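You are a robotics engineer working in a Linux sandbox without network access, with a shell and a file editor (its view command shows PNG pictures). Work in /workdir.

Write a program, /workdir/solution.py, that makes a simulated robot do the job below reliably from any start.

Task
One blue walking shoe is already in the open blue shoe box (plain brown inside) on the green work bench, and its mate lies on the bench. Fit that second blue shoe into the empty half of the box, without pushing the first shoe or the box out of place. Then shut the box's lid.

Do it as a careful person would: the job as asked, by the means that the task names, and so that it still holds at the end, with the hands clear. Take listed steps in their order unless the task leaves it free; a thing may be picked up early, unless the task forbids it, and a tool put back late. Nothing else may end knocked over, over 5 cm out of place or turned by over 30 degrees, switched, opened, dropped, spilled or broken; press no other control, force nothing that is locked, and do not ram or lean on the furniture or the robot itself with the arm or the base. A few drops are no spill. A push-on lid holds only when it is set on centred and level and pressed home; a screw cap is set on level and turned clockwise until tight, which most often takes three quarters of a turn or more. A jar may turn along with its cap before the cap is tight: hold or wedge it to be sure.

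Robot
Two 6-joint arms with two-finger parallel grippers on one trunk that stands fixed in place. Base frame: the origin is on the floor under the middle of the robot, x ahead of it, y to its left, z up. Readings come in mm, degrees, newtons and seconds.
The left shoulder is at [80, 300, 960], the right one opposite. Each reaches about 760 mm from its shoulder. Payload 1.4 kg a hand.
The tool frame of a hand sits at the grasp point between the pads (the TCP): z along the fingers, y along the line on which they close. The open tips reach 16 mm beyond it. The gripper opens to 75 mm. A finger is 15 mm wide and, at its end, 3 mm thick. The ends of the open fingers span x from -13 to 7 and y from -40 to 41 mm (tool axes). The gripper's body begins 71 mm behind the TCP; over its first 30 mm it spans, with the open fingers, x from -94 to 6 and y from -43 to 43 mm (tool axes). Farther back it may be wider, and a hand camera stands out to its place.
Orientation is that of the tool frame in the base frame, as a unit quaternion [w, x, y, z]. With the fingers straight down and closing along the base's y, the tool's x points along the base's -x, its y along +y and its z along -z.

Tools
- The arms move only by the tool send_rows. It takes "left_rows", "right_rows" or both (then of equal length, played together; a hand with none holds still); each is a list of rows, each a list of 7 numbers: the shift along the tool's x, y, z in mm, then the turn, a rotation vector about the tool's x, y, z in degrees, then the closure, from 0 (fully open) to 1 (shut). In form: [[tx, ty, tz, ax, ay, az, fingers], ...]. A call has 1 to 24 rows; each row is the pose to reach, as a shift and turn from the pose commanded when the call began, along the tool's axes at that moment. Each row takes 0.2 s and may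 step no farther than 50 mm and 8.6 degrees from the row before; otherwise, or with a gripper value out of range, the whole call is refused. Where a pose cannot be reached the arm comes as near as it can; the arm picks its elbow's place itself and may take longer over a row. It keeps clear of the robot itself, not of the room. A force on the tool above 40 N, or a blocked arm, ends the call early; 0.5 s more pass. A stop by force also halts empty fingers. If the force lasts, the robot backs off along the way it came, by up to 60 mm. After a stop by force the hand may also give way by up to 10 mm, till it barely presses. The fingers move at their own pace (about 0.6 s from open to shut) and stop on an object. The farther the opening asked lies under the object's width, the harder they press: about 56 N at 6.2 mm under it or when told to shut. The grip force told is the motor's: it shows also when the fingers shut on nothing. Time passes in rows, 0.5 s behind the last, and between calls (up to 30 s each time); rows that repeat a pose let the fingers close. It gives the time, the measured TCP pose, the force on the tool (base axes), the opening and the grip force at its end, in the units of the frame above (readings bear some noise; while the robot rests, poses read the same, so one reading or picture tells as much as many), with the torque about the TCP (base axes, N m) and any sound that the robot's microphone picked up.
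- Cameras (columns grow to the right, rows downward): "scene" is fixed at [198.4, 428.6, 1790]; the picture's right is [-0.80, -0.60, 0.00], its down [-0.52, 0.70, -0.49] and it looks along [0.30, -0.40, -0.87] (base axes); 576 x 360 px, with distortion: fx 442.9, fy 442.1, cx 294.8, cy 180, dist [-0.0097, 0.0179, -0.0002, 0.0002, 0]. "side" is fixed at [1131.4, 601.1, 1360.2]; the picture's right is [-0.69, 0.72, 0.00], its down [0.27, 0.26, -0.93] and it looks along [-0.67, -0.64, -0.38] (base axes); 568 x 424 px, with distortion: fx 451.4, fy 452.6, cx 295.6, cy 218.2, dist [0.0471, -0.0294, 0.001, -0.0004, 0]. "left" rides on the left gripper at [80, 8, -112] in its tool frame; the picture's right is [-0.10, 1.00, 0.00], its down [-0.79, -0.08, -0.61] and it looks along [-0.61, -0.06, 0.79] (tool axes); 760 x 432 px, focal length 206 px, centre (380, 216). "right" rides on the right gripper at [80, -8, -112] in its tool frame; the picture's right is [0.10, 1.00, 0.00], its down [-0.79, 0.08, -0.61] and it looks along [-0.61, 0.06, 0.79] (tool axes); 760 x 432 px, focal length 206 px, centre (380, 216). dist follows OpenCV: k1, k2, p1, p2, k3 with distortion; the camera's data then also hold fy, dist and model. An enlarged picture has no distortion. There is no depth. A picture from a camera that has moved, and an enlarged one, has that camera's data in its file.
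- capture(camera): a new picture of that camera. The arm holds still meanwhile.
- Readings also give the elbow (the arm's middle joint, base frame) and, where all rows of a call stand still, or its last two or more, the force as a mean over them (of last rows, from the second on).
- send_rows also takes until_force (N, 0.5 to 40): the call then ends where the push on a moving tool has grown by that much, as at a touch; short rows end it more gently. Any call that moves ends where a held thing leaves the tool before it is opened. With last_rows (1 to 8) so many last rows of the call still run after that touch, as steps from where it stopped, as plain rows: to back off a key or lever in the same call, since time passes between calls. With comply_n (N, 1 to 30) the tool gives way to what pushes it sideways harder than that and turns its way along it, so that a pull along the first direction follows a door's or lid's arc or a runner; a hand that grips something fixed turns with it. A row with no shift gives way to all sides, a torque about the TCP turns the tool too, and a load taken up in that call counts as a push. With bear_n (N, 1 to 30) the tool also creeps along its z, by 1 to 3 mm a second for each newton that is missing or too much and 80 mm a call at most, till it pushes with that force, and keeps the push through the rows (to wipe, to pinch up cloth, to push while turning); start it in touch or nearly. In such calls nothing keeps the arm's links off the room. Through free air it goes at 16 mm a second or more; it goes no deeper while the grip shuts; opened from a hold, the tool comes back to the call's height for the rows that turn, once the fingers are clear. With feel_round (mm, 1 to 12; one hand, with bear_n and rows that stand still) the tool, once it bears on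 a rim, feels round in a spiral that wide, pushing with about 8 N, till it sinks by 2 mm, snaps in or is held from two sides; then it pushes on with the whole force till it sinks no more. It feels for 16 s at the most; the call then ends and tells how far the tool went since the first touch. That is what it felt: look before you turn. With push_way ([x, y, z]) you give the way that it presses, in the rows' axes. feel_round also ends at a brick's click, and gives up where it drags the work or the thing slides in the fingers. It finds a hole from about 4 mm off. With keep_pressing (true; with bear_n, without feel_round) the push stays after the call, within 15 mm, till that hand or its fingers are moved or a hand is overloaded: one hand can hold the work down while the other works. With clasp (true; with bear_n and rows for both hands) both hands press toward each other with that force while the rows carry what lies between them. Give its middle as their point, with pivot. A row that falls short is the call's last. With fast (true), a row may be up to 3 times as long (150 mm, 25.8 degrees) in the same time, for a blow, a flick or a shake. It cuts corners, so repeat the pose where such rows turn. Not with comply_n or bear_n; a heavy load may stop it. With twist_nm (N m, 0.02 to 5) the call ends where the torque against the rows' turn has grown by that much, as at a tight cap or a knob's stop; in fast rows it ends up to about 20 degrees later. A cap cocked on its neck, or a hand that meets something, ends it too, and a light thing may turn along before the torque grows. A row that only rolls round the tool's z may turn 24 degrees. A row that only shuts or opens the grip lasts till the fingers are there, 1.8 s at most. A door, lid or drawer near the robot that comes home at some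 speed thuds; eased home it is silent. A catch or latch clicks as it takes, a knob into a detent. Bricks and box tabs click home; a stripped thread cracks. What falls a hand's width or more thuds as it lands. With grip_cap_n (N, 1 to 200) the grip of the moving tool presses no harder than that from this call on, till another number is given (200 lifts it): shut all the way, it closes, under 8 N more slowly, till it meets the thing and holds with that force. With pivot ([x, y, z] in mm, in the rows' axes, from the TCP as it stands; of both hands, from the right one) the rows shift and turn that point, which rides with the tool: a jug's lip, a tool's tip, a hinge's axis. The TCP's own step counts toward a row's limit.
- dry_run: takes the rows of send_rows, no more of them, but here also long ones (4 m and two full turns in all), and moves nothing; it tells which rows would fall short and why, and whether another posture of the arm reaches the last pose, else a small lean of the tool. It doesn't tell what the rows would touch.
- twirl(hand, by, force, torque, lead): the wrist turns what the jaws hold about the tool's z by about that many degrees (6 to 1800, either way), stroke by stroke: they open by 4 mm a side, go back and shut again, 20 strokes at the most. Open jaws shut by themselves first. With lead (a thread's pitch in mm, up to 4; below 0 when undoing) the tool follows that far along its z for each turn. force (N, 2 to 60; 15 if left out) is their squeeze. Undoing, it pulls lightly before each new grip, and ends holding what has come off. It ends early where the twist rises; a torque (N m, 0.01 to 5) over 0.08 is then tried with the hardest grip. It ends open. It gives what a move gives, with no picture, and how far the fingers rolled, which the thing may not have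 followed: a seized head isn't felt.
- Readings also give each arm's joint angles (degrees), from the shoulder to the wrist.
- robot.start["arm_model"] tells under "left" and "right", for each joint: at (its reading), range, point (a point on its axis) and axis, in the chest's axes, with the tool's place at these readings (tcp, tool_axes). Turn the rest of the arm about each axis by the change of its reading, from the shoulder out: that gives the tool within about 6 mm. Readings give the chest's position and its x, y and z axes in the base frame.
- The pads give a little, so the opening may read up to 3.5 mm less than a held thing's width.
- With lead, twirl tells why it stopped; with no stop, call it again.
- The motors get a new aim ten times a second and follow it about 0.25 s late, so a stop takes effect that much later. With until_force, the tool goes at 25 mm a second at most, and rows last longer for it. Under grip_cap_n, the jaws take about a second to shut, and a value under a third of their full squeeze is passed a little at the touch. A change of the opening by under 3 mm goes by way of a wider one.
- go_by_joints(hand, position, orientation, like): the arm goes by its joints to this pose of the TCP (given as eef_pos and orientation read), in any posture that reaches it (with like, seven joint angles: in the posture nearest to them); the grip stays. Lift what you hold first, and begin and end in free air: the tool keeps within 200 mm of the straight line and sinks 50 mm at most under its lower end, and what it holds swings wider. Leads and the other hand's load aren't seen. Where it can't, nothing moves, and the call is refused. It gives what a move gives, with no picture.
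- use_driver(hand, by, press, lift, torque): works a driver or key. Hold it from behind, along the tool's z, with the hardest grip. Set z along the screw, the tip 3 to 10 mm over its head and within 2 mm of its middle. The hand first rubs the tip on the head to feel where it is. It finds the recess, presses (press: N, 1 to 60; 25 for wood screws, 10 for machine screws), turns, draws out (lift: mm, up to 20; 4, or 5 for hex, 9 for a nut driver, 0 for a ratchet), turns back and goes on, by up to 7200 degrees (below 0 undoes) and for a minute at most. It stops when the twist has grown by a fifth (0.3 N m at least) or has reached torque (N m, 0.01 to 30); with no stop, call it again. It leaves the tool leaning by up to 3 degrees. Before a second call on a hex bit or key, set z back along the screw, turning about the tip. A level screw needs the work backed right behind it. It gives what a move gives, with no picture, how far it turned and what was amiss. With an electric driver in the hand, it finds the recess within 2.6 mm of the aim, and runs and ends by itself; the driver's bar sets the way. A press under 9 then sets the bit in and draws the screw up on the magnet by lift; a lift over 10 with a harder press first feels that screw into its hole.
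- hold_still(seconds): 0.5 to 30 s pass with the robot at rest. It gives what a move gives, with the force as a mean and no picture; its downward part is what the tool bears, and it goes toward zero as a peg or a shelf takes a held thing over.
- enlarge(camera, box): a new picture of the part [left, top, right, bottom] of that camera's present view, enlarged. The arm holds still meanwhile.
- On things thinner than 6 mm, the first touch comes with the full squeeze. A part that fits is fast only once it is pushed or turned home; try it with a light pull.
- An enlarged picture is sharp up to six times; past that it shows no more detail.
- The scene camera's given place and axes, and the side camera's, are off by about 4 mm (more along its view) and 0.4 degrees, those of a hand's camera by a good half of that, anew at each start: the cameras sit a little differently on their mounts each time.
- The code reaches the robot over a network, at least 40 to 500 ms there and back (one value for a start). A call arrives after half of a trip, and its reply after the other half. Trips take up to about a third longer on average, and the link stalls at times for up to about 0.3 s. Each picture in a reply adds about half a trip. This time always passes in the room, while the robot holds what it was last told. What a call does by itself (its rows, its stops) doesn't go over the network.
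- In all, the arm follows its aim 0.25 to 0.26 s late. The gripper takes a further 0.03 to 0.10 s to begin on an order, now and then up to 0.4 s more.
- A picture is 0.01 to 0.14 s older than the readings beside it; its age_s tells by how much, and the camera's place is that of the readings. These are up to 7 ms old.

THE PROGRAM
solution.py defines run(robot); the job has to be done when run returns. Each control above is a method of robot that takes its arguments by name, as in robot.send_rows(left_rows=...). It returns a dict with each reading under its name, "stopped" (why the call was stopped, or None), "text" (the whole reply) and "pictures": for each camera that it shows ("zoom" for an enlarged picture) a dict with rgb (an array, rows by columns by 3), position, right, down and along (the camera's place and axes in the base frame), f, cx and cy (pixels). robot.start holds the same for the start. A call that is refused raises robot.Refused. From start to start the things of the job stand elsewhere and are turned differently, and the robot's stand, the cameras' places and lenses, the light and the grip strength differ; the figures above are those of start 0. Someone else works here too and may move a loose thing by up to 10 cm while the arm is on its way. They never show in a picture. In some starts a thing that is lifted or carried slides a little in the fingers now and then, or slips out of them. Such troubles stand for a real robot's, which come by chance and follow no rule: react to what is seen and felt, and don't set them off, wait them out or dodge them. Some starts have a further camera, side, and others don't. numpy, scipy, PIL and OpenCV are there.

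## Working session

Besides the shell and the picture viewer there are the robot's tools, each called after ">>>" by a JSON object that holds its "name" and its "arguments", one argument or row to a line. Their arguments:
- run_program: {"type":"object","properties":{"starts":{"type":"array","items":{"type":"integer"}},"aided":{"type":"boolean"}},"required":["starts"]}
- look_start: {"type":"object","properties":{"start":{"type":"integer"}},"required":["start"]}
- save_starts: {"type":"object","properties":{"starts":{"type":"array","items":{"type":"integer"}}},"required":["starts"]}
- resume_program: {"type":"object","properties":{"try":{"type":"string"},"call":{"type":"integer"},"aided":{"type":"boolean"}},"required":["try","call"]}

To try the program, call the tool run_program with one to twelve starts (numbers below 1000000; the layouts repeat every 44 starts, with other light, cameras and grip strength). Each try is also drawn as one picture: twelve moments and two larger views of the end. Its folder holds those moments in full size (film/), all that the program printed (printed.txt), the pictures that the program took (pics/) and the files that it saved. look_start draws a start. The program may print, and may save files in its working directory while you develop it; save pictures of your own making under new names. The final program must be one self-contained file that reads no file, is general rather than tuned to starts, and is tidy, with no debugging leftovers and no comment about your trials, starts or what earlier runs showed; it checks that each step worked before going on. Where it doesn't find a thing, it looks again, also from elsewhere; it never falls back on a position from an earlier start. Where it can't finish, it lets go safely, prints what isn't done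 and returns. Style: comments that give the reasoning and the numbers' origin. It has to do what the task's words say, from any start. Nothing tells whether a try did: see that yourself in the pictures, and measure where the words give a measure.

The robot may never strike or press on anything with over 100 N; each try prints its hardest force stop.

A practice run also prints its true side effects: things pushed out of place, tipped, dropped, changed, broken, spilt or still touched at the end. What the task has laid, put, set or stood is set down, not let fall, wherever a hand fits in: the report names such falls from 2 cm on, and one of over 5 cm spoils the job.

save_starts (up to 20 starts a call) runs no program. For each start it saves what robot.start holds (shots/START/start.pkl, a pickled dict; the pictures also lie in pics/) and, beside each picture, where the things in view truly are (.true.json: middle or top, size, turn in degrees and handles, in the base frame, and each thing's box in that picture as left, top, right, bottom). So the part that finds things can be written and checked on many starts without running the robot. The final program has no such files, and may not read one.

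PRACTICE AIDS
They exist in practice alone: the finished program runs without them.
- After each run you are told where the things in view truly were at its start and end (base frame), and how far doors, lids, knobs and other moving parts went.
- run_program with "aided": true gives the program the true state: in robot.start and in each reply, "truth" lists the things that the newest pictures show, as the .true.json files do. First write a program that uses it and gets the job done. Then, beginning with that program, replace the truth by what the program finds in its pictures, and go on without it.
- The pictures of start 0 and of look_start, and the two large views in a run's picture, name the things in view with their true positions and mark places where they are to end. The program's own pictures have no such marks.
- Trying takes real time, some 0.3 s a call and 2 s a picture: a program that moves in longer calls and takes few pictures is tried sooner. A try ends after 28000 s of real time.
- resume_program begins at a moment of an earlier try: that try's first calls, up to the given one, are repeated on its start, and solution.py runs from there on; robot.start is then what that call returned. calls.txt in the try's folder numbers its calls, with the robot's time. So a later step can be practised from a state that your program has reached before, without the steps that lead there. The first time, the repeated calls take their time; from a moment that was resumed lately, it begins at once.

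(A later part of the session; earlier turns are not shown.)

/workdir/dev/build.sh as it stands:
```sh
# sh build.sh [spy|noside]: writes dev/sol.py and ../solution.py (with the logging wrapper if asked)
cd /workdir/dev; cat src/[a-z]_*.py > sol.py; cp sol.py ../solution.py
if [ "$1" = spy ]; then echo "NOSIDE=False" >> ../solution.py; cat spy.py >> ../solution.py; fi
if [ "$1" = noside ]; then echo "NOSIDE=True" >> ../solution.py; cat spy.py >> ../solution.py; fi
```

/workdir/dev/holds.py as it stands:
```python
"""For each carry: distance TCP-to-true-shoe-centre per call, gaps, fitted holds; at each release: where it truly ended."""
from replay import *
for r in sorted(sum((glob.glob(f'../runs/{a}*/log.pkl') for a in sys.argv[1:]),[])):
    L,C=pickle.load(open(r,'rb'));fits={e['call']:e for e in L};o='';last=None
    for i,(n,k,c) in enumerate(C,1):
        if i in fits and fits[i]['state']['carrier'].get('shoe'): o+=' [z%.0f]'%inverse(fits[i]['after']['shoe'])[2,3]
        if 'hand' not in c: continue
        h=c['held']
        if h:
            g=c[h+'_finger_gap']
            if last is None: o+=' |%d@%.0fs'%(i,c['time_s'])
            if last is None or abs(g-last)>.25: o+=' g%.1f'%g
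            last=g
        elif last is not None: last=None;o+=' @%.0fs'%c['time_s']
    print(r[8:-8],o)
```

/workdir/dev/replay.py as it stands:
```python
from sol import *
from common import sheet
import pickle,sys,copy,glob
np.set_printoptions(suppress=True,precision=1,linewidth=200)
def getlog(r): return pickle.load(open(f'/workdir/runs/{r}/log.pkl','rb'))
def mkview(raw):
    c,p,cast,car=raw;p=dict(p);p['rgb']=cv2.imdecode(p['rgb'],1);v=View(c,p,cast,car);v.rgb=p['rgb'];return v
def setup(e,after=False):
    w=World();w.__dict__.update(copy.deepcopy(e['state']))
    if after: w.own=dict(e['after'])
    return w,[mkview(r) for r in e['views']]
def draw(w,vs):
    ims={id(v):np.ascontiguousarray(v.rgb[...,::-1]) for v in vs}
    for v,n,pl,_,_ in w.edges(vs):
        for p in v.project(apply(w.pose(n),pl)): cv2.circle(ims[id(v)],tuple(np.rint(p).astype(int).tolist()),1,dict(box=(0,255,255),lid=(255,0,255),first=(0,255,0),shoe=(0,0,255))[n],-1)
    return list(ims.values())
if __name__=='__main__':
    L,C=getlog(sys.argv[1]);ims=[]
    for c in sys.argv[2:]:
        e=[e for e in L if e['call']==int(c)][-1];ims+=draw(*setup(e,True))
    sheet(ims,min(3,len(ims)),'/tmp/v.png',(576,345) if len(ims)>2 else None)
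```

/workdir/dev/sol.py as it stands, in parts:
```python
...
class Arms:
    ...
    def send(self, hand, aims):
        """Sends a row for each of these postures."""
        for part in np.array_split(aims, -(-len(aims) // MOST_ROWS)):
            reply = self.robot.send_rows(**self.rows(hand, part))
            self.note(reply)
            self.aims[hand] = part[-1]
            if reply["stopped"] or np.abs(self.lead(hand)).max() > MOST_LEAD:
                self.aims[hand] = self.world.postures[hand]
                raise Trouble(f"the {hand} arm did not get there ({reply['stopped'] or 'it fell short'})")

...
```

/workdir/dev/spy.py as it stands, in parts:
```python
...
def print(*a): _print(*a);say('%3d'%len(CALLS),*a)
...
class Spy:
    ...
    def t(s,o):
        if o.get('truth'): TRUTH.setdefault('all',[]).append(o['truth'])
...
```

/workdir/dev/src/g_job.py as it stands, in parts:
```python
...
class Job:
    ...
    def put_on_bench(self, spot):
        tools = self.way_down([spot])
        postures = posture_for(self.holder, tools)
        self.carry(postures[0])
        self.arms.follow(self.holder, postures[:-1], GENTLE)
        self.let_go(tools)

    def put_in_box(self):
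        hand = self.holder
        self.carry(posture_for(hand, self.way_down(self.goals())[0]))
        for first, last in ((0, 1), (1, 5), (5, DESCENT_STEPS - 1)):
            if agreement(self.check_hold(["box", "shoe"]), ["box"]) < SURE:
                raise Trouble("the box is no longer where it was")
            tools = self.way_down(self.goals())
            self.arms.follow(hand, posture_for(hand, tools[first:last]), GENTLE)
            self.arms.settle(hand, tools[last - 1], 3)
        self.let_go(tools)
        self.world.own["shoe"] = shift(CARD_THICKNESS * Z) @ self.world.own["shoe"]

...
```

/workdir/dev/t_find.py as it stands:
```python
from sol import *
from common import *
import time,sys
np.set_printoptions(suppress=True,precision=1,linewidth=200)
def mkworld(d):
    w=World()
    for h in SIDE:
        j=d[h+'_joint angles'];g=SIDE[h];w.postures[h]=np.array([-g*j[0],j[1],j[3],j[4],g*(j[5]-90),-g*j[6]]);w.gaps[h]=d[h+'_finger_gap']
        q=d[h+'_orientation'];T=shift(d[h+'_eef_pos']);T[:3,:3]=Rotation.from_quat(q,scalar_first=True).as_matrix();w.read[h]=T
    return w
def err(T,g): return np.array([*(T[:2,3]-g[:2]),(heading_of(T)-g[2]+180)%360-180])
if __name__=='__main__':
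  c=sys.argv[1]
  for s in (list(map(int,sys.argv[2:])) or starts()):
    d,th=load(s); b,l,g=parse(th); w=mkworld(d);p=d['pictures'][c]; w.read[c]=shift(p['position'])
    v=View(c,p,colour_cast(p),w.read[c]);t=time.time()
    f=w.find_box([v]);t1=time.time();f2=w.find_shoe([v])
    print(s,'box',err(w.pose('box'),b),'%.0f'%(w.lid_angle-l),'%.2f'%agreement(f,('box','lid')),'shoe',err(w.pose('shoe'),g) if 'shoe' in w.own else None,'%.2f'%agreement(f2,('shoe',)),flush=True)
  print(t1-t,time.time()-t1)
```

```bash
cd /workdir/dev; sed -i 's/self.carry(posture_for/self.go(hand, posture_for/; s/self.carry(postures\[0\])/self.go(self.holder, postures[0])/' src/g_job.py; sh build.sh spy; export OMP_NUM_THREADS=1 OPENBLAS_NUM_THREADS=1; python3 sim.py 0 4 6 17 3 > /tmp/a.txt 2>&1 & python3 sim.py 20 28 30 2 21 2>&1 | tail -5; wait; tail -5 /tmp/a.txt
```

```text
20 lid r[1,180,35,-38,7] box lid OK top 360 9s
28 lid r[1,180,43,-58,7] bench l[-1,0,45,-72,7] box lid OK top 353 12s
30 r[-1,180,43,-38,7] bench l[-1,0,45,-72,7] box lid OK top 278 22s
2 r[1,180,15,-38,7] bench r[-1,0,45,-72,7] box lid OK top 279 14s
21 r[1,0,25,-52,7] bench l[1,0,35,-72,7] box lid OK top 144 8s
0 lid r[1,180,25,-58,22] bench l[-1,0,45,-72,7] box lid OK top 364 12s
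4 lid r[1,180,15,-38,7] box lid OK top 372 10s
6 r[-1,0,45,-72,7] bench l[-1,0,35,-72,7] box lid OK top 225 16s
17 lid r[1,180,15,-58,7] bench l[1,180,43,-38,7] box lid OK top 360 23s
3 r[1,0,45,-72,7] box lid OK top 145 5s
```

>>> {"name": "run_program", "arguments": {
  "starts": [0,1,5,8,9,10,16,19,20,26],
  "aided": true
}}

```text
start 0: the program ran to its end; ended at 279 s after 142 calls; force stops 0; side effects: none; picture: runs/010_start0/film.png
truly, at the start (base frame, mm): walking shoe middle [576.0, -236.0, 819.0], turned -118.0 degrees; blue shoe box top [645.0, 181.0, 783.0], turned 142.0 degrees; blue shoe box lid middle [514.0, 14.0, 948.0], turned to 150.0 degrees (shut 0.0, open 150.0); walking shoe middle [610.0, 141.0, 823.0], turned 142.0 degrees; blue shoe box middle [645.0, 181.0, 833.0], turned 142.0 degrees; middle bench drawer middle [656.0, 320.0, 662.0], slid to 0.0 (shut 0.0, open 330.0); right bench drawer middle [656.0, -187.0, 662.0], slid to 0.0 (shut 0.0, open 330.0); sole brush middle [754.0, -380.0, 797.0], turned -70.0 degrees
truly, at the end (base frame, mm): blue shoe box lid middle [649.0, 186.0, 887.0], turned to -0.0 degrees (shut 0.0, open 150.0)
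truly, parts that move: blue shoe box lid turns from 0 (shut) to 150 (open) degrees: 150 at the start, -0 to 150 on the way, -0 at the end; middle bench drawer slides from 0 (shut) to 330 (open) mm: 0 at the start, 0 to 0 on the way, 0 at the end; right bench drawer slides from 0 (shut) to 330 (open) mm: 0 at the start, 0 to 0 on the way, 0 at the end; left small cupboard door turns from 0 (shut) to 112 (open) degrees: 0 at the start, 0 to 0 on the way, 0 at the end
Done: both shoes are in the box, and its lid is shut.

start 1: the program ran to its end; ended at 154 s after 99 calls; force stops 0; side effects: none; picture: runs/010_start1/film.png
truly, at the start (base frame, mm): walking shoe middle [498.0, -432.0, 819.0], turned 164.0 degrees; blue shoe box top [568.0, -85.0, 783.0], turned 21.0 degrees; blue shoe box lid middle [492.0, 113.0, 948.0], turned to 150.0 degrees (shut 0.0, open 150.0); middle bench drawer middle [456.0, 170.0, 662.0], slid to 0.0 (shut 0.0, open 330.0); olive duster middle [656.0, 284.0, 793.0], its own corners [[718.0, 346.0, 781.0], [599.0, 325.0, 782.0], [599.0, 255.0, 782.0], [720.0, 249.0, 782.0]], 36% lying open; school shoe middle [671.0, 425.0, 815.0], turned 4.0 degrees; sole brush middle [600.0, -598.0, 797.0], turned -70.0 degrees; school shoe middle [669.0, 535.0, 815.0], turned 4.0 degrees; walking shoe middle [552.0, -35.0, 823.0], turned 21.0 degrees; right bench drawer middle [456.0, -337.0, 662.0], slid to 0.0 (shut 0.0, open 330.0); blue shoe box middle [568.0, -85.0, 833.0], turned 21.0 degrees; dark shoe brush middle [830.0, 280.0, 799.0], turned -84.0 degrees; left bench drawer middle [456.0, 677.0, 662.0], slid to 0.0 (shut 0.0, open 330.0)
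truly, at the end (base frame, mm): blue shoe box lid middle [570.0, -91.0, 887.0], turned to -0.0 degrees (shut 0.0, open 150.0)
truly, parts that move: blue shoe box lid turns from 0 (shut) to 150 (open) degrees: 150 at the start, -0 to 150 on the way, -0 at the end; middle bench drawer slides from 0 (shut) to 330 (open) mm: 0 at the start, 0 to 0 on the way, 0 at the end; right bench drawer slides from 0 (shut) to 330 (open) mm: 0 at the start, 0 to 0 on the way, 0 at the end; left bench drawer slides from 0 (shut) to 330 (open) mm: 0 at the start, 0 to 0 on the way, 0 at the end; right small cupboard door turns from 0 (shut) to 112 (open) degrees: 0 at the start, 0 to 0 on the way, 0 at the end; left small cupboard door turns from 0 (shut) to 112 (open) degrees: 0 at the start, 0 to 0 on the way, 0 at the end
Looking again, as the shoe is no longer where it was.
Done: both shoes are in the box, and its lid is shut.

start 5: the program ran to its end; ended at 138 s after 82 calls; force stops 0; side effects: none; picture: runs/010_start5/film.png
truly, at the start (base frame, mm): walking shoe middle [424.0, -340.0, 819.0], turned 164.0 degrees; blue shoe box top [488.0, -29.0, 783.0], turned -53.0 degrees; blue shoe box lid middle [658.0, 99.0, 948.0], turned to 150.0 degrees (shut 0.0, open 150.0); right bench drawer middle [506.0, -337.0, 662.0], slid to 0.0 (shut 0.0, open 330.0); middle bench drawer middle [506.0, 170.0, 662.0], slid to 0.0 (shut 0.0, open 330.0); sole brush middle [539.0, -530.0, 797.0], turned -70.0 degrees; blue shoe box middle [488.0, -29.0, 833.0], turned -53.0 degrees; olive duster middle [706.0, 284.0, 793.0], its own corners [[768.0, 346.0, 781.0], [649.0, 325.0, 782.0], [649.0, 255.0, 782.0], [770.0, 249.0, 782.0]], 36% lying open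; walking shoe middle [532.0, 0.0, 823.0], turned -53.0 degrees; school shoe middle [721.0, 425.0, 815.0], turned 4.0 degrees; school shoe middle [719.0, 535.0, 815.0], turned 4.0 degrees; tie of the olive duster middle [805.0, 280.0, 782.0]
truly, at the end (base frame, mm): blue shoe box lid middle [483.0, -33.0, 887.0], turned to -0.0 degrees (shut 0.0, open 150.0); sole brush middle [539.0, -530.0, 797.0], turned -70.0 degrees
truly, parts that move: blue shoe box lid turns from 0 (shut) to 150 (open) degrees: 150 at the start, -0 to 150 on the way, -0 at the end; right bench drawer slides from 0 (shut) to 330 (open) mm: 0 at the start, 0 to 0 on the way, 0 at the end; middle bench drawer slides from 0 (shut) to 330 (open) mm: 0 at the start, 0 to 0 on the way, 0 at the end; right small cupboard door turns from 0 (shut) to 112 (open) degrees: 0 at the start, 0 to 0 on the way, 0 at the end; left small cupboard door turns from 0 (shut) to 112 (open) degrees: 0 at the start, 0 to 0 on the way, 0 at the end
Done: both shoes are in the box, and its lid is shut.

start 8: the program ran to its end; ended at 124 s after 73 calls; force stops 0; side effects: none; picture: runs/010_start8/film.png
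truly, at the start (base frame, mm): walking shoe middle [525.0, -335.0, 819.0], turned -6.0 degrees; blue shoe box top [626.0, 38.0, 783.0], turned 24.0 degrees; blue shoe box lid middle [540.0, 232.0, 948.0], turned to 150.0 degrees (shut 0.0, open 150.0); middle bench drawer middle [506.0, 170.0, 662.0], slid to 0.0 (shut 0.0, open 330.0); right bench drawer middle [506.0, -337.0, 662.0], slid to 0.0 (shut 0.0, open 330.0); sole brush middle [698.0, -530.0, 797.0], turned -70.0 degrees; walking shoe middle [607.0, 87.0, 823.0], turned 24.0 degrees; olive duster middle [706.0, 284.0, 793.0], its own corners [[768.0, 346.0, 781.0], [649.0, 325.0, 782.0], [649.0, 255.0, 782.0], [770.0, 249.0, 782.0]], 36% lying open; blue shoe box middle [626.0, 38.0, 833.0], turned 24.0 degrees
truly, at the end (base frame, mm): walking shoe middle [638.0, -10.0, 823.0], turned 24.0 degrees; blue shoe box lid middle [629.0, 32.0, 887.0], turned to -0.0 degrees (shut 0.0, open 150.0)
truly, parts that move: blue shoe box lid turns from 0 (shut) to 150 (open) degrees: 150 at the start, -0 to 150 on the way, -0 at the end; middle bench drawer slides from 0 (shut) to 330 (open) mm: 0 at the start, 0 to 0 on the way, 0 at the end; right bench drawer slides from 0 (shut) to 330 (open) mm: 0 at the start, 0 to 0 on the way, 0 at the end; right small cupboard door turns from 0 (shut) to 112 (open) degrees: 0 at the start, 0 to 0 on the way, 0 at the end; left small cupboard door turns from 0 (shut) to 112 (open) degrees: 0 at the start, 0 to 0 on the way, 0 at the end
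Done: both shoes are in the box, and its lid is shut.

start 9: the program ran to its end; ended at 165 s after 77 calls; force stops 0; side effects: none; picture: runs/010_start9/film.png
truly, at the start (base frame, mm): walking shoe middle [386.0, -429.0, 819.0], turned 49.0 degrees; blue shoe box lid middle [488.0, 185.0, 948.0], turned to 150.0 degrees (shut 0.0, open 150.0); middle bench drawer middle [456.0, 220.0, 662.0], slid to 0.0 (shut 0.0, open 330.0); olive duster middle [656.0, 334.0, 793.0], its own corners [[718.0, 396.0, 781.0], [599.0, 375.0, 782.0], [599.0, 305.0, 782.0], [720.0, 299.0, 782.0]], 36% lying open; walking shoe middle [512.0, 27.0, 823.0], turned 8.0 degrees; sole brush middle [600.0, -548.0, 797.0], turned -70.0 degrees; school shoe middle [671.0, 475.0, 815.0], turned 4.0 degrees; blue shoe box middle [516.0, -26.0, 833.0], turned 8.0 degrees; right bench drawer middle [456.0, -287.0, 662.0], slid to 0.0 (shut 0.0, open 330.0); school shoe middle [669.0, 585.0, 815.0], turned 4.0 degrees; dark shoe brush middle [830.0, 330.0, 799.0], turned -84.0 degrees
truly, at the end (base frame, mm): walking shoe middle [522.0, -78.0, 823.0], turned 6.0 degrees; blue shoe box lid middle [517.0, -33.0, 887.0], turned to -0.0 degrees (shut 0.0, open 150.0)
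truly, parts that move: blue shoe box lid turns from 0 (shut) to 150 (open) degrees: 150 at the start, -0 to 150 on the way, -0 at the end; middle bench drawer slides from 0 (shut) to 330 (open) mm: 0 at the start, 0 to 0 on the way, 0 at the end; right bench drawer slides from 0 (shut) to 330 (open) mm: 0 at the start, 0 to 0 on the way, 0 at the end; left small cupboard door turns from 0 (shut) to 112 (open) degrees: 0 at the start, 0 to 0 on the way, 0 at the end; right small cupboard door turns from 0 (shut) to 112 (open) degrees: 0 at the start, 0 to 0 on the way, 0 at the end
Done: both shoes are in the box, and its lid is shut.

start 10: the program ran to its end; ended at 124 s after 75 calls; force stops 0; side effects: none; picture: runs/010_start10/film.png
truly, at the start (base frame, mm): walking shoe middle [534.0, -299.0, 819.0], turned 25.0 degrees; blue shoe box top [611.0, 13.0, 783.0], turned 9.0 degrees; blue shoe box lid middle [577.0, 223.0, 948.0], turned to 150.0 degrees (shut 0.0, open 150.0); right bench drawer middle [506.0, -287.0, 662.0], slid to 0.0 (shut 0.0, open 330.0); middle bench drawer middle [506.0, 220.0, 662.0], slid to 0.0 (shut 0.0, open 330.0); sole brush middle [650.0, -543.0, 797.0], turned -70.0 degrees; blue shoe box middle [611.0, 13.0, 833.0], turned 9.0 degrees; walking shoe middle [605.0, 65.0, 823.0], turned 9.0 degrees; olive duster middle [706.0, 334.0, 793.0], its own corners [[768.0, 396.0, 781.0], [649.0, 375.0, 782.0], [649.0, 305.0, 782.0], [770.0, 299.0, 782.0]], 36% lying open
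truly, at the end (base frame, mm): blue shoe box lid middle [612.0, 6.0, 887.0], turned to -0.0 degrees (shut 0.0, open 150.0)
truly, parts that move: blue shoe box lid turns from 0 (shut) to 150 (open) degrees: 150 at the start, -0 to 150 on the way, -0 at the end; right bench drawer slides from 0 (shut) to 330 (open) mm: 0 at the start, 0 to 0 on the way, 0 at the end; middle bench drawer slides from 0 (shut) to 330 (open) mm: 0 at the start, 0 to 0 on the way, 0 at the end; right small cupboard door turns from 0 (shut) to 112 (open) degrees: 0 at the start, 0 to 0 on the way, 0 at the end; left small cupboard door turns from 0 (shut) to 112 (open) degrees: 0 at the start, 0 to 0 on the way, 0 at the end
Done: both shoes are in the box, and its lid is shut.

start 16: the program ran to its end; ended at 177 s after 84 calls; force stops 0; side effects: none; picture: runs/010_start16/film.png
truly, at the start (base frame, mm): walking shoe middle [588.0, -267.0, 819.0], turned 87.0 degrees; blue shoe box top [617.0, 56.0, 783.0], turned -19.0 degrees; blue shoe box lid middle [687.0, 257.0, 948.0], turned to 150.0 degrees (shut 0.0, open 150.0); right bench drawer middle [556.0, -337.0, 662.0], slid to 0.0 (shut 0.0, open 330.0); middle bench drawer middle [556.0, 170.0, 662.0], slid to 0.0 (shut 0.0, open 330.0); walking shoe middle [637.0, 105.0, 823.0], turned -19.0 degrees; sole brush middle [700.0, -396.0, 797.0], turned -70.0 degrees; blue shoe box middle [617.0, 56.0, 833.0], turned -19.0 degrees; olive duster middle [756.0, 284.0, 793.0], its own corners [[818.0, 346.0, 781.0], [699.0, 325.0, 782.0], [699.0, 255.0, 782.0], [820.0, 249.0, 782.0]], 36% lying open; school shoe middle [771.0, 425.0, 815.0], turned 4.0 degrees
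truly, at the end (base frame, mm): blue shoe box lid middle [615.0, 50.0, 887.0], turned to -0.0 degrees (shut 0.0, open 150.0)
truly, parts that move: blue shoe box lid turns from 0 (shut) to 150 (open) degrees: 150 at the start, -0 to 150 on the way, -0 at the end; right bench drawer slides from 0 (shut) to 330 (open) mm: 0 at the start, 0 to 0 on the way, 0 at the end; middle bench drawer slides from 0 (shut) to 330 (open) mm: 0 at the start, 0 to 0 on the way, 0 at the end; right small cupboard door turns from 0 (shut) to 112 (open) degrees: 0 at the start, 0 to 0 on the way, 0 at the end; left small cupboard door turns from 0 (shut) to 112 (open) degrees: 0 at the start, 0 to 0 on the way, 0 at the end; left bench drawer slides from 0 (shut) to 330 (open) mm: 0 at the start, 0 to 0 on the way, 0 at the end
Done: both shoes are in the box, and its lid is shut.

start 19: the program ran to its end; ended at 101 s after 60 calls; force stops 0; side effects: blue box was pushed out of place; walker r is still touched; picture: runs/010_start19/film.png
truly, at the start (base frame, mm): walking shoe middle [516.0, -425.0, 819.0], turned -71.0 degrees; blue shoe box top [649.0, -139.0, 783.0], turned -175.0 degrees; blue shoe box lid middle [666.0, -351.0, 948.0], turned to 150.0 degrees (shut 0.0, open 150.0); middle bench drawer middle [506.0, 170.0, 662.0], slid to 0.0 (shut 0.0, open 330.0); olive duster middle [706.0, 284.0, 793.0], its own corners [[768.0, 346.0, 781.0], [649.0, 325.0, 782.0], [649.0, 255.0, 782.0], [770.0, 249.0, 782.0]], 36% lying open; school shoe middle [721.0, 425.0, 815.0], turned 4.0 degrees; school shoe middle [719.0, 535.0, 815.0], turned 4.0 degrees; sole brush middle [650.0, -636.0, 797.0], turned -70.0 degrees; tie of the olive duster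 middle [805.0, 280.0, 782.0]; right bench drawer middle [506.0, -337.0, 662.0], slid to 0.0 (shut 0.0, open 330.0)
truly, at the end (base frame, mm): walking shoe middle [634.0, -92.0, 960.0], turned 10.0 degrees; blue shoe box top [705.0, -211.0, 783.0], turned -178.0 degrees; blue shoe box lid middle [706.0, -245.0, 978.0], turned to 50.0 degrees (shut 0.0, open 150.0); blue shoe box middle [705.0, -211.0, 833.0], turned -178.0 degrees; walking shoe middle [707.0, -267.0, 823.0], turned 179.0 degrees; left small cupboard door middle [874.0, 9.0, 1002.0], turned to -0.0 degrees (shut 0.0, open 112.0); right small cupboard door middle [874.0, -269.0, 1002.0], turned to -0.0 degrees (shut 0.0, open 112.0); right bench drawer middle [506.0, -337.0, 662.0], slid to 0.0 (shut 0.0, open 330.0); middle bench drawer middle [506.0, 170.0, 662.0], slid to 0.0 (shut 0.0, open 330.0)
truly, parts that move: blue shoe box lid turns from 0 (shut) to 150 (open) degrees: 150 at the start, 50 to 150 on the way, 50 at the end; middle bench drawer slides from 0 (shut) to 330 (open) mm: 0 at the start, 0 to 0 on the way, 0 at the end; right bench drawer slides from 0 (shut) to 330 (open) mm: 0 at the start, 0 to 0 on the way, 0 at the end; right small cupboard door turns from 0 (shut) to 112 (open) degrees: 0 at the start, 0 to 0 on the way, -0 at the end; left small cupboard door turns from 0 (shut) to 112 (open) degrees: -0 at the start, -0 to -0 on the way, -0 at the end
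Looking again, as the box is no longer where it was.
Not done, as as it is held, the shoe cannot be set down there: the second shoe is not in the box and the lid is not shut.

start 20: the program ran to its end; ended at 205 s after 133 calls; force stops 0; side effects: none; picture: runs/010_start20/film.png
truly, at the start (base frame, mm): walking shoe middle [471.0, -328.0, 819.0], turned -84.0 degrees; blue shoe box top [509.0, 10.0, 783.0], turned -171.0 degrees; blue shoe box lid middle [542.0, -200.0, 948.0], turned to 150.0 degrees (shut 0.0, open 150.0); right bench drawer middle [506.0, -337.0, 662.0], slid to 0.0 (shut 0.0, open 330.0); middle bench drawer middle [506.0, 170.0, 662.0], slid to 0.0 (shut 0.0, open 330.0); sole brush middle [650.0, -465.0, 797.0], turned -70.0 degrees; blue shoe box middle [509.0, 10.0, 833.0], turned -171.0 degrees; olive duster middle [706.0, 284.0, 793.0], its own corners [[768.0, 346.0, 781.0], [649.0, 325.0, 782.0], [649.0, 255.0, 782.0], [770.0, 249.0, 782.0]], 36% lying open; school shoe middle [721.0, 425.0, 815.0], turned 4.0 degrees; walking shoe middle [514.0, -43.0, 823.0], turned -171.0 degrees; school shoe middle [719.0, 535.0, 815.0], turned 4.0 degrees; tie of the olive duster middle [805.0, 280.0, 782.0]; left bench drawer middle [506.0, 677.0, 662.0], slid to 0.0 (shut 0.0, open 330.0)
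truly, at the end (base frame, mm): blue shoe box lid middle [508.0, 17.0, 887.0], turned to -0.0 degrees (shut 0.0, open 150.0)
truly, parts that move: blue shoe box lid turns from 0 (shut) to 150 (open) degrees: 150 at the start, -0 to 150 on the way, -0 at the end; right bench drawer slides from 0 (shut) to 330 (open) mm: 0 at the start, 0 to 0 on the way, 0 at the end; middle bench drawer slides from 0 (shut) to 330 (open) mm: 0 at the start, 0 to 0 on the way, 0 at the end; left bench drawer slides from 0 (shut) to 330 (open) mm: 0 at the start, 0 to 0 on the way, 0 at the end; right small cupboard door turns from 0 (shut) to 112 (open) degrees: 0 at the start, 0 to 0 on the way, 0 at the end; left small cupboard door turns from 0 (shut) to 112 (open) degrees: 0 at the start, 0 to 0 on the way, 0 at the end
Looking again, as the shoe is no longer where it was.
Done: both shoes are in the box, and its lid is shut.

start 26: the program ran to its end; ended at 159 s after 84 calls; force stops 0; side effects: none; picture: runs/010_start26/film.png
truly, at the start (base frame, mm): walking shoe middle [486.0, -366.0, 819.0], turned -14.0 degrees; blue shoe box top [454.0, -122.0, 783.0], turned -90.0 degrees; blue shoe box lid middle [666.0, -122.0, 948.0], turned to 150.0 degrees (shut 0.0, open 150.0); middle bench drawer middle [506.0, 120.0, 662.0], slid to 0.0 (shut 0.0, open 330.0); sole brush middle [549.0, -580.0, 797.0], turned -70.0 degrees; olive duster middle [706.0, 234.0, 793.0], its own corners [[768.0, 296.0, 781.0], [649.0, 275.0, 782.0], [649.0, 205.0, 782.0], [770.0, 199.0, 782.0]], 36% lying open; school shoe middle [721.0, 375.0, 815.0], turned 4.0 degrees; school shoe middle [719.0, 485.0, 815.0], turned 4.0 degrees; right bench drawer middle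 [506.0, -387.0, 662.0], slid to 0.0 (shut 0.0, open 330.0); left bench drawer middle [506.0, 627.0, 662.0], slid to 0.0 (shut 0.0, open 330.0); tie of the olive duster middle [805.0, 230.0, 782.0]; blue shoe box middle [454.0, -122.0, 833.0], turned -90.0 degrees
truly, at the end (base frame, mm): blue shoe box lid middle [448.0, -122.0, 887.0], turned to -0.0 degrees (shut 0.0, open 150.0); sole brush middle [549.0, -580.0, 797.0], turned -70.0 degrees
truly, parts that move: blue shoe box lid turns from 0 (shut) to 150 (open) degrees: 150 at the start, -0 to 150 on the way, -0 at the end; middle bench drawer slides from 0 (shut) to 330 (open) mm: 0 at the start, 0 to 0 on the way, 0 at the end; right bench drawer slides from 0 (shut) to 330 (open) mm: 0 at the start, 0 to 0 on the way, 0 at the end; left bench drawer slides from 0 (shut) to 330 (open) mm: 0 at the start, 0 to 0 on the way, 0 at the end; right small cupboard door turns from 0 (shut) to 112 (open) degrees: 0 at the start, 0 to 0 on the way, 0 at the end; left small cupboard door turns from 0 (shut) to 112 (open) degrees: 0 at the start, 0 to 0 on the way, 0 at the end
Done: both shoes are in the box, and its lid is shut.
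```

```bash
cd /workdir/dev; python3 holds.py 010; cut -c1-190 ../runs/010_start19/dbg.txt; cat > tr.py <<'E'
from replay import *
L,C=getlog(sys.argv[1]);last=None
for i,(n,k,c) in enumerate(C,1):
    if not int(sys.argv[2])<=i<=int(sys.argv[3]): continue
    o=' '.join('%s%s'%(t['name'][-3:],[round(x) for x in (*t['centre'],t['yaw'],t['tilt'])] if 'now' not in t else t['now']) for t in sorted(c.get('truth',[]),key=lambda t:t['name']) if ('walking' in t['name'] or 'blue' in t['name']) and 'centre' in t)
    if o!=last and n=='send_rows': print(i,o.replace(', ',','));last=o
E
python3 tr.py 010_start19 1 60
```

```text
010_start0  |47@117s g8.0 [z42] @137s |89@185s g3.6 [z50] g2.4 [z66] [z67] [z66] @230s
010_start1  |50@87s g7.3 g7.0 [z46] [z46] [z46] [z48] @112s
010_start10  |24@57s g8.0 [z43] [z43] [z43] [z43] @82s
010_start16  |31@92s g5.2 [z53] [z55] [z56] [z55] g4.3 @129s
010_start19  |49@87s g7.4 [z48] g6.6 [z48]
010_start20  |76@129s g7.0 [z47] [z44] [z44] [z44] @166s
010_start26  |26@66s g7.1 [z46] [z47] [z47] [z46] @106s
010_start5  |27@61s g5.8 [z48] [z47] [z47] [z47] @92s
010_start8  |24@57s g6.7 [z44] [z44] [z44] [z45] @82s
010_start9  |26@72s g6.5 [z45] g4.8 [z46] [z46] [z46] g4.4 @112s
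  7 look sc.bo=0.78/94 sc.sh=0.84/179 si.bo=0.63/52 si.sh=0.72/203
route inf None None None 342
route 1.2 right [ -1   0  25 -52   7] None 348
 14 look box[-0.9  4.1 -0.5] lid+0 shoe[ 0.2  1.6  0.  -0.1  0. ] sc.bo=0.81/89 sc.sh=0.92/75 si.bo=0.61/257 si.sh=0.72/87 ri.bo=0.83/10 ri.sh=0.71/168
 25 look sc.bo=0.88/158 sc.sh=0.90/87 si.bo=0.64/285 si.sh=0.78/139
 30 look sc.bo=0.87/111 sc.sh=0.83/192 si.bo=0.60/56 si.sh=0.75/267
route 1.8 right [ -1   0  25 -52   7] None 691
 37 look box[ 0.9  3.4 -0. ] lid+0 shoe[0.9 0.4 0.  0.3 0. ] sc.bo=0.87/112 sc.sh=0.84/190 si.bo=0.73/54 si.sh=0.71/71 ri.bo=0.68/45 ri.sh=0.77/137
 44 look box[1.5 1.2 0.5] lid+0 shoe[ 2.7 -0.9  0.   0.1  0. ] sc.bo=0.88/112 sc.sh=0.83/176 si.bo=0.68/51 si.sh=0.75/53 ri.bo=0.65/46 ri.sh=0.81/162
 54 look box[ 2.1 -0.   0.5] lid+0 shoe[ 4.  -0.1  3.9 -0.9  1.4] sc.bo=0.88/114 sc.sh=0.78/143 si.bo=0.61/37 si.sh=0.70/69 ri.bo=0.66/34 ri.sh=0.75/133
 60 look box[-50.   78.   -0.2] lid+47 shoe[-51.6  75.1  -0.6  -1.    5. ] sc.bo=0.46/145 sc.sh=0.48/25 si.bo=0.04/314 si.sh=0.44/104 ri.bo=0.23/64 ri.sh=0.59/117
 60 Looking again, as the box is no longer where it was.
 60 Not done, as as it is held, the shoe cannot be set down there: the second shoe is not in the box and the lid is not shut.
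cpu 55 calls 60
1 lid150.0 hoe[516,-425,819,-71,0]
10 box[649,-139,833,-175,0] lid150.0 hoe[516,-425,819,-71,0] hoe[650,-192,823,-175,0]
17 box[649,-139,833,-175,0] lid128.1 hoe[516,-425,819,-71,0] hoe[650,-192,823,-175,0]
18 box[649,-139,833,-176,0] lid101.9 hoe[516,-425,819,-71,0] hoe[650,-192,823,-176,0]
22 lid101.9 hoe[516,-425,819,-71,0]
33 box[649,-139,833,-176,0] lid101.4 hoe[516,-425,819,-71,0] hoe[650,-192,823,-176,0]
38 box[649,-139,833,-176,0] lid100.8 hoe[516,-425,819,-71,0] hoe[650,-192,823,-176,0]
48 box[649,-139,833,-176,0] lid100.8 hoe[515,-428,824,-74,8] hoe[650,-192,823,-176,0]
49 box[649,-139,833,-176,0] lid100.8 hoe[510,-424,857,-74,6] hoe[650,-192,823,-176,0]
50 box[649,-139,833,-176,0] lid100.8 hoe[514,-425,880,-74,8] hoe[650,-192,823,-176,0]
55 box[649,-139,833,-176,0] lid100.8 hoe[495,-306,1176,-16,25] hoe[650,-192,823,-176,0]
56 box[705,-211,833,-178,0] lid50.0 hoe[633,-92,959,10,5] hoe[707,-267,823,179,0]
```

View /workdir/runs/010_start19/film.png

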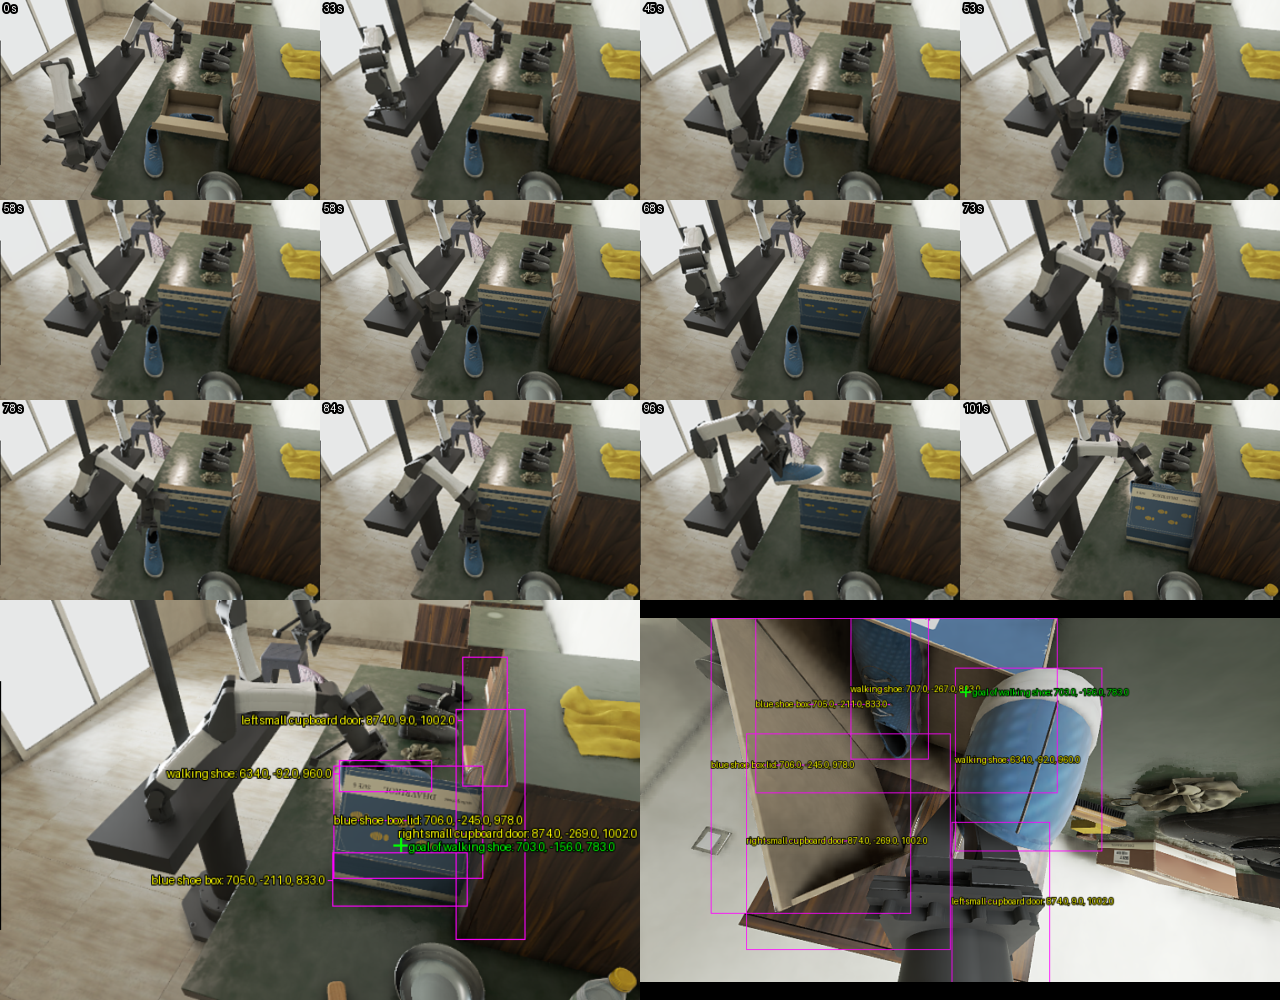

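```bash
cd /workdir/dev; ls; ls src; wc -l src/*; ls ../runs | tail -30
```

```text
build.sh
calls.py
colors.py
common.py
dbg.py
feas.py
fillrings.py
fitshoe.py
geo.py
holds.py
replay.py
shoe.pkl
sim.py
sol.py
spy.py
src
t_find.py
t_lid.py
t_lid2.py
t_route.py
tr.py
vis0.py
x1.py
x2.py
x_base.py
a_geometry.py
b_shapes.py
c_arm.py
d_vision.py
e_plan.py
f_robot.py
g_job.py
   90 src/a_geometry.py
  129 src/b_shapes.py
   98 src/c_arm.py
  411 src/d_vision.py
  303 src/e_plan.py
  112 src/f_robot.py
  310 src/g_job.py
 1453 total
003_start24
003_start3
003_start7
004_start7
005_start7
006_start7
007_start7
008_start0
008_start13
008_start2
008_start3
008_start4
008_start6
009_start0
009_start17
009_start2
009_start4
009_start6
010_start0
010_start1
010_start10
010_start16
010_start19
010_start20
010_start26
010_start5
010_start8
010_start9
```

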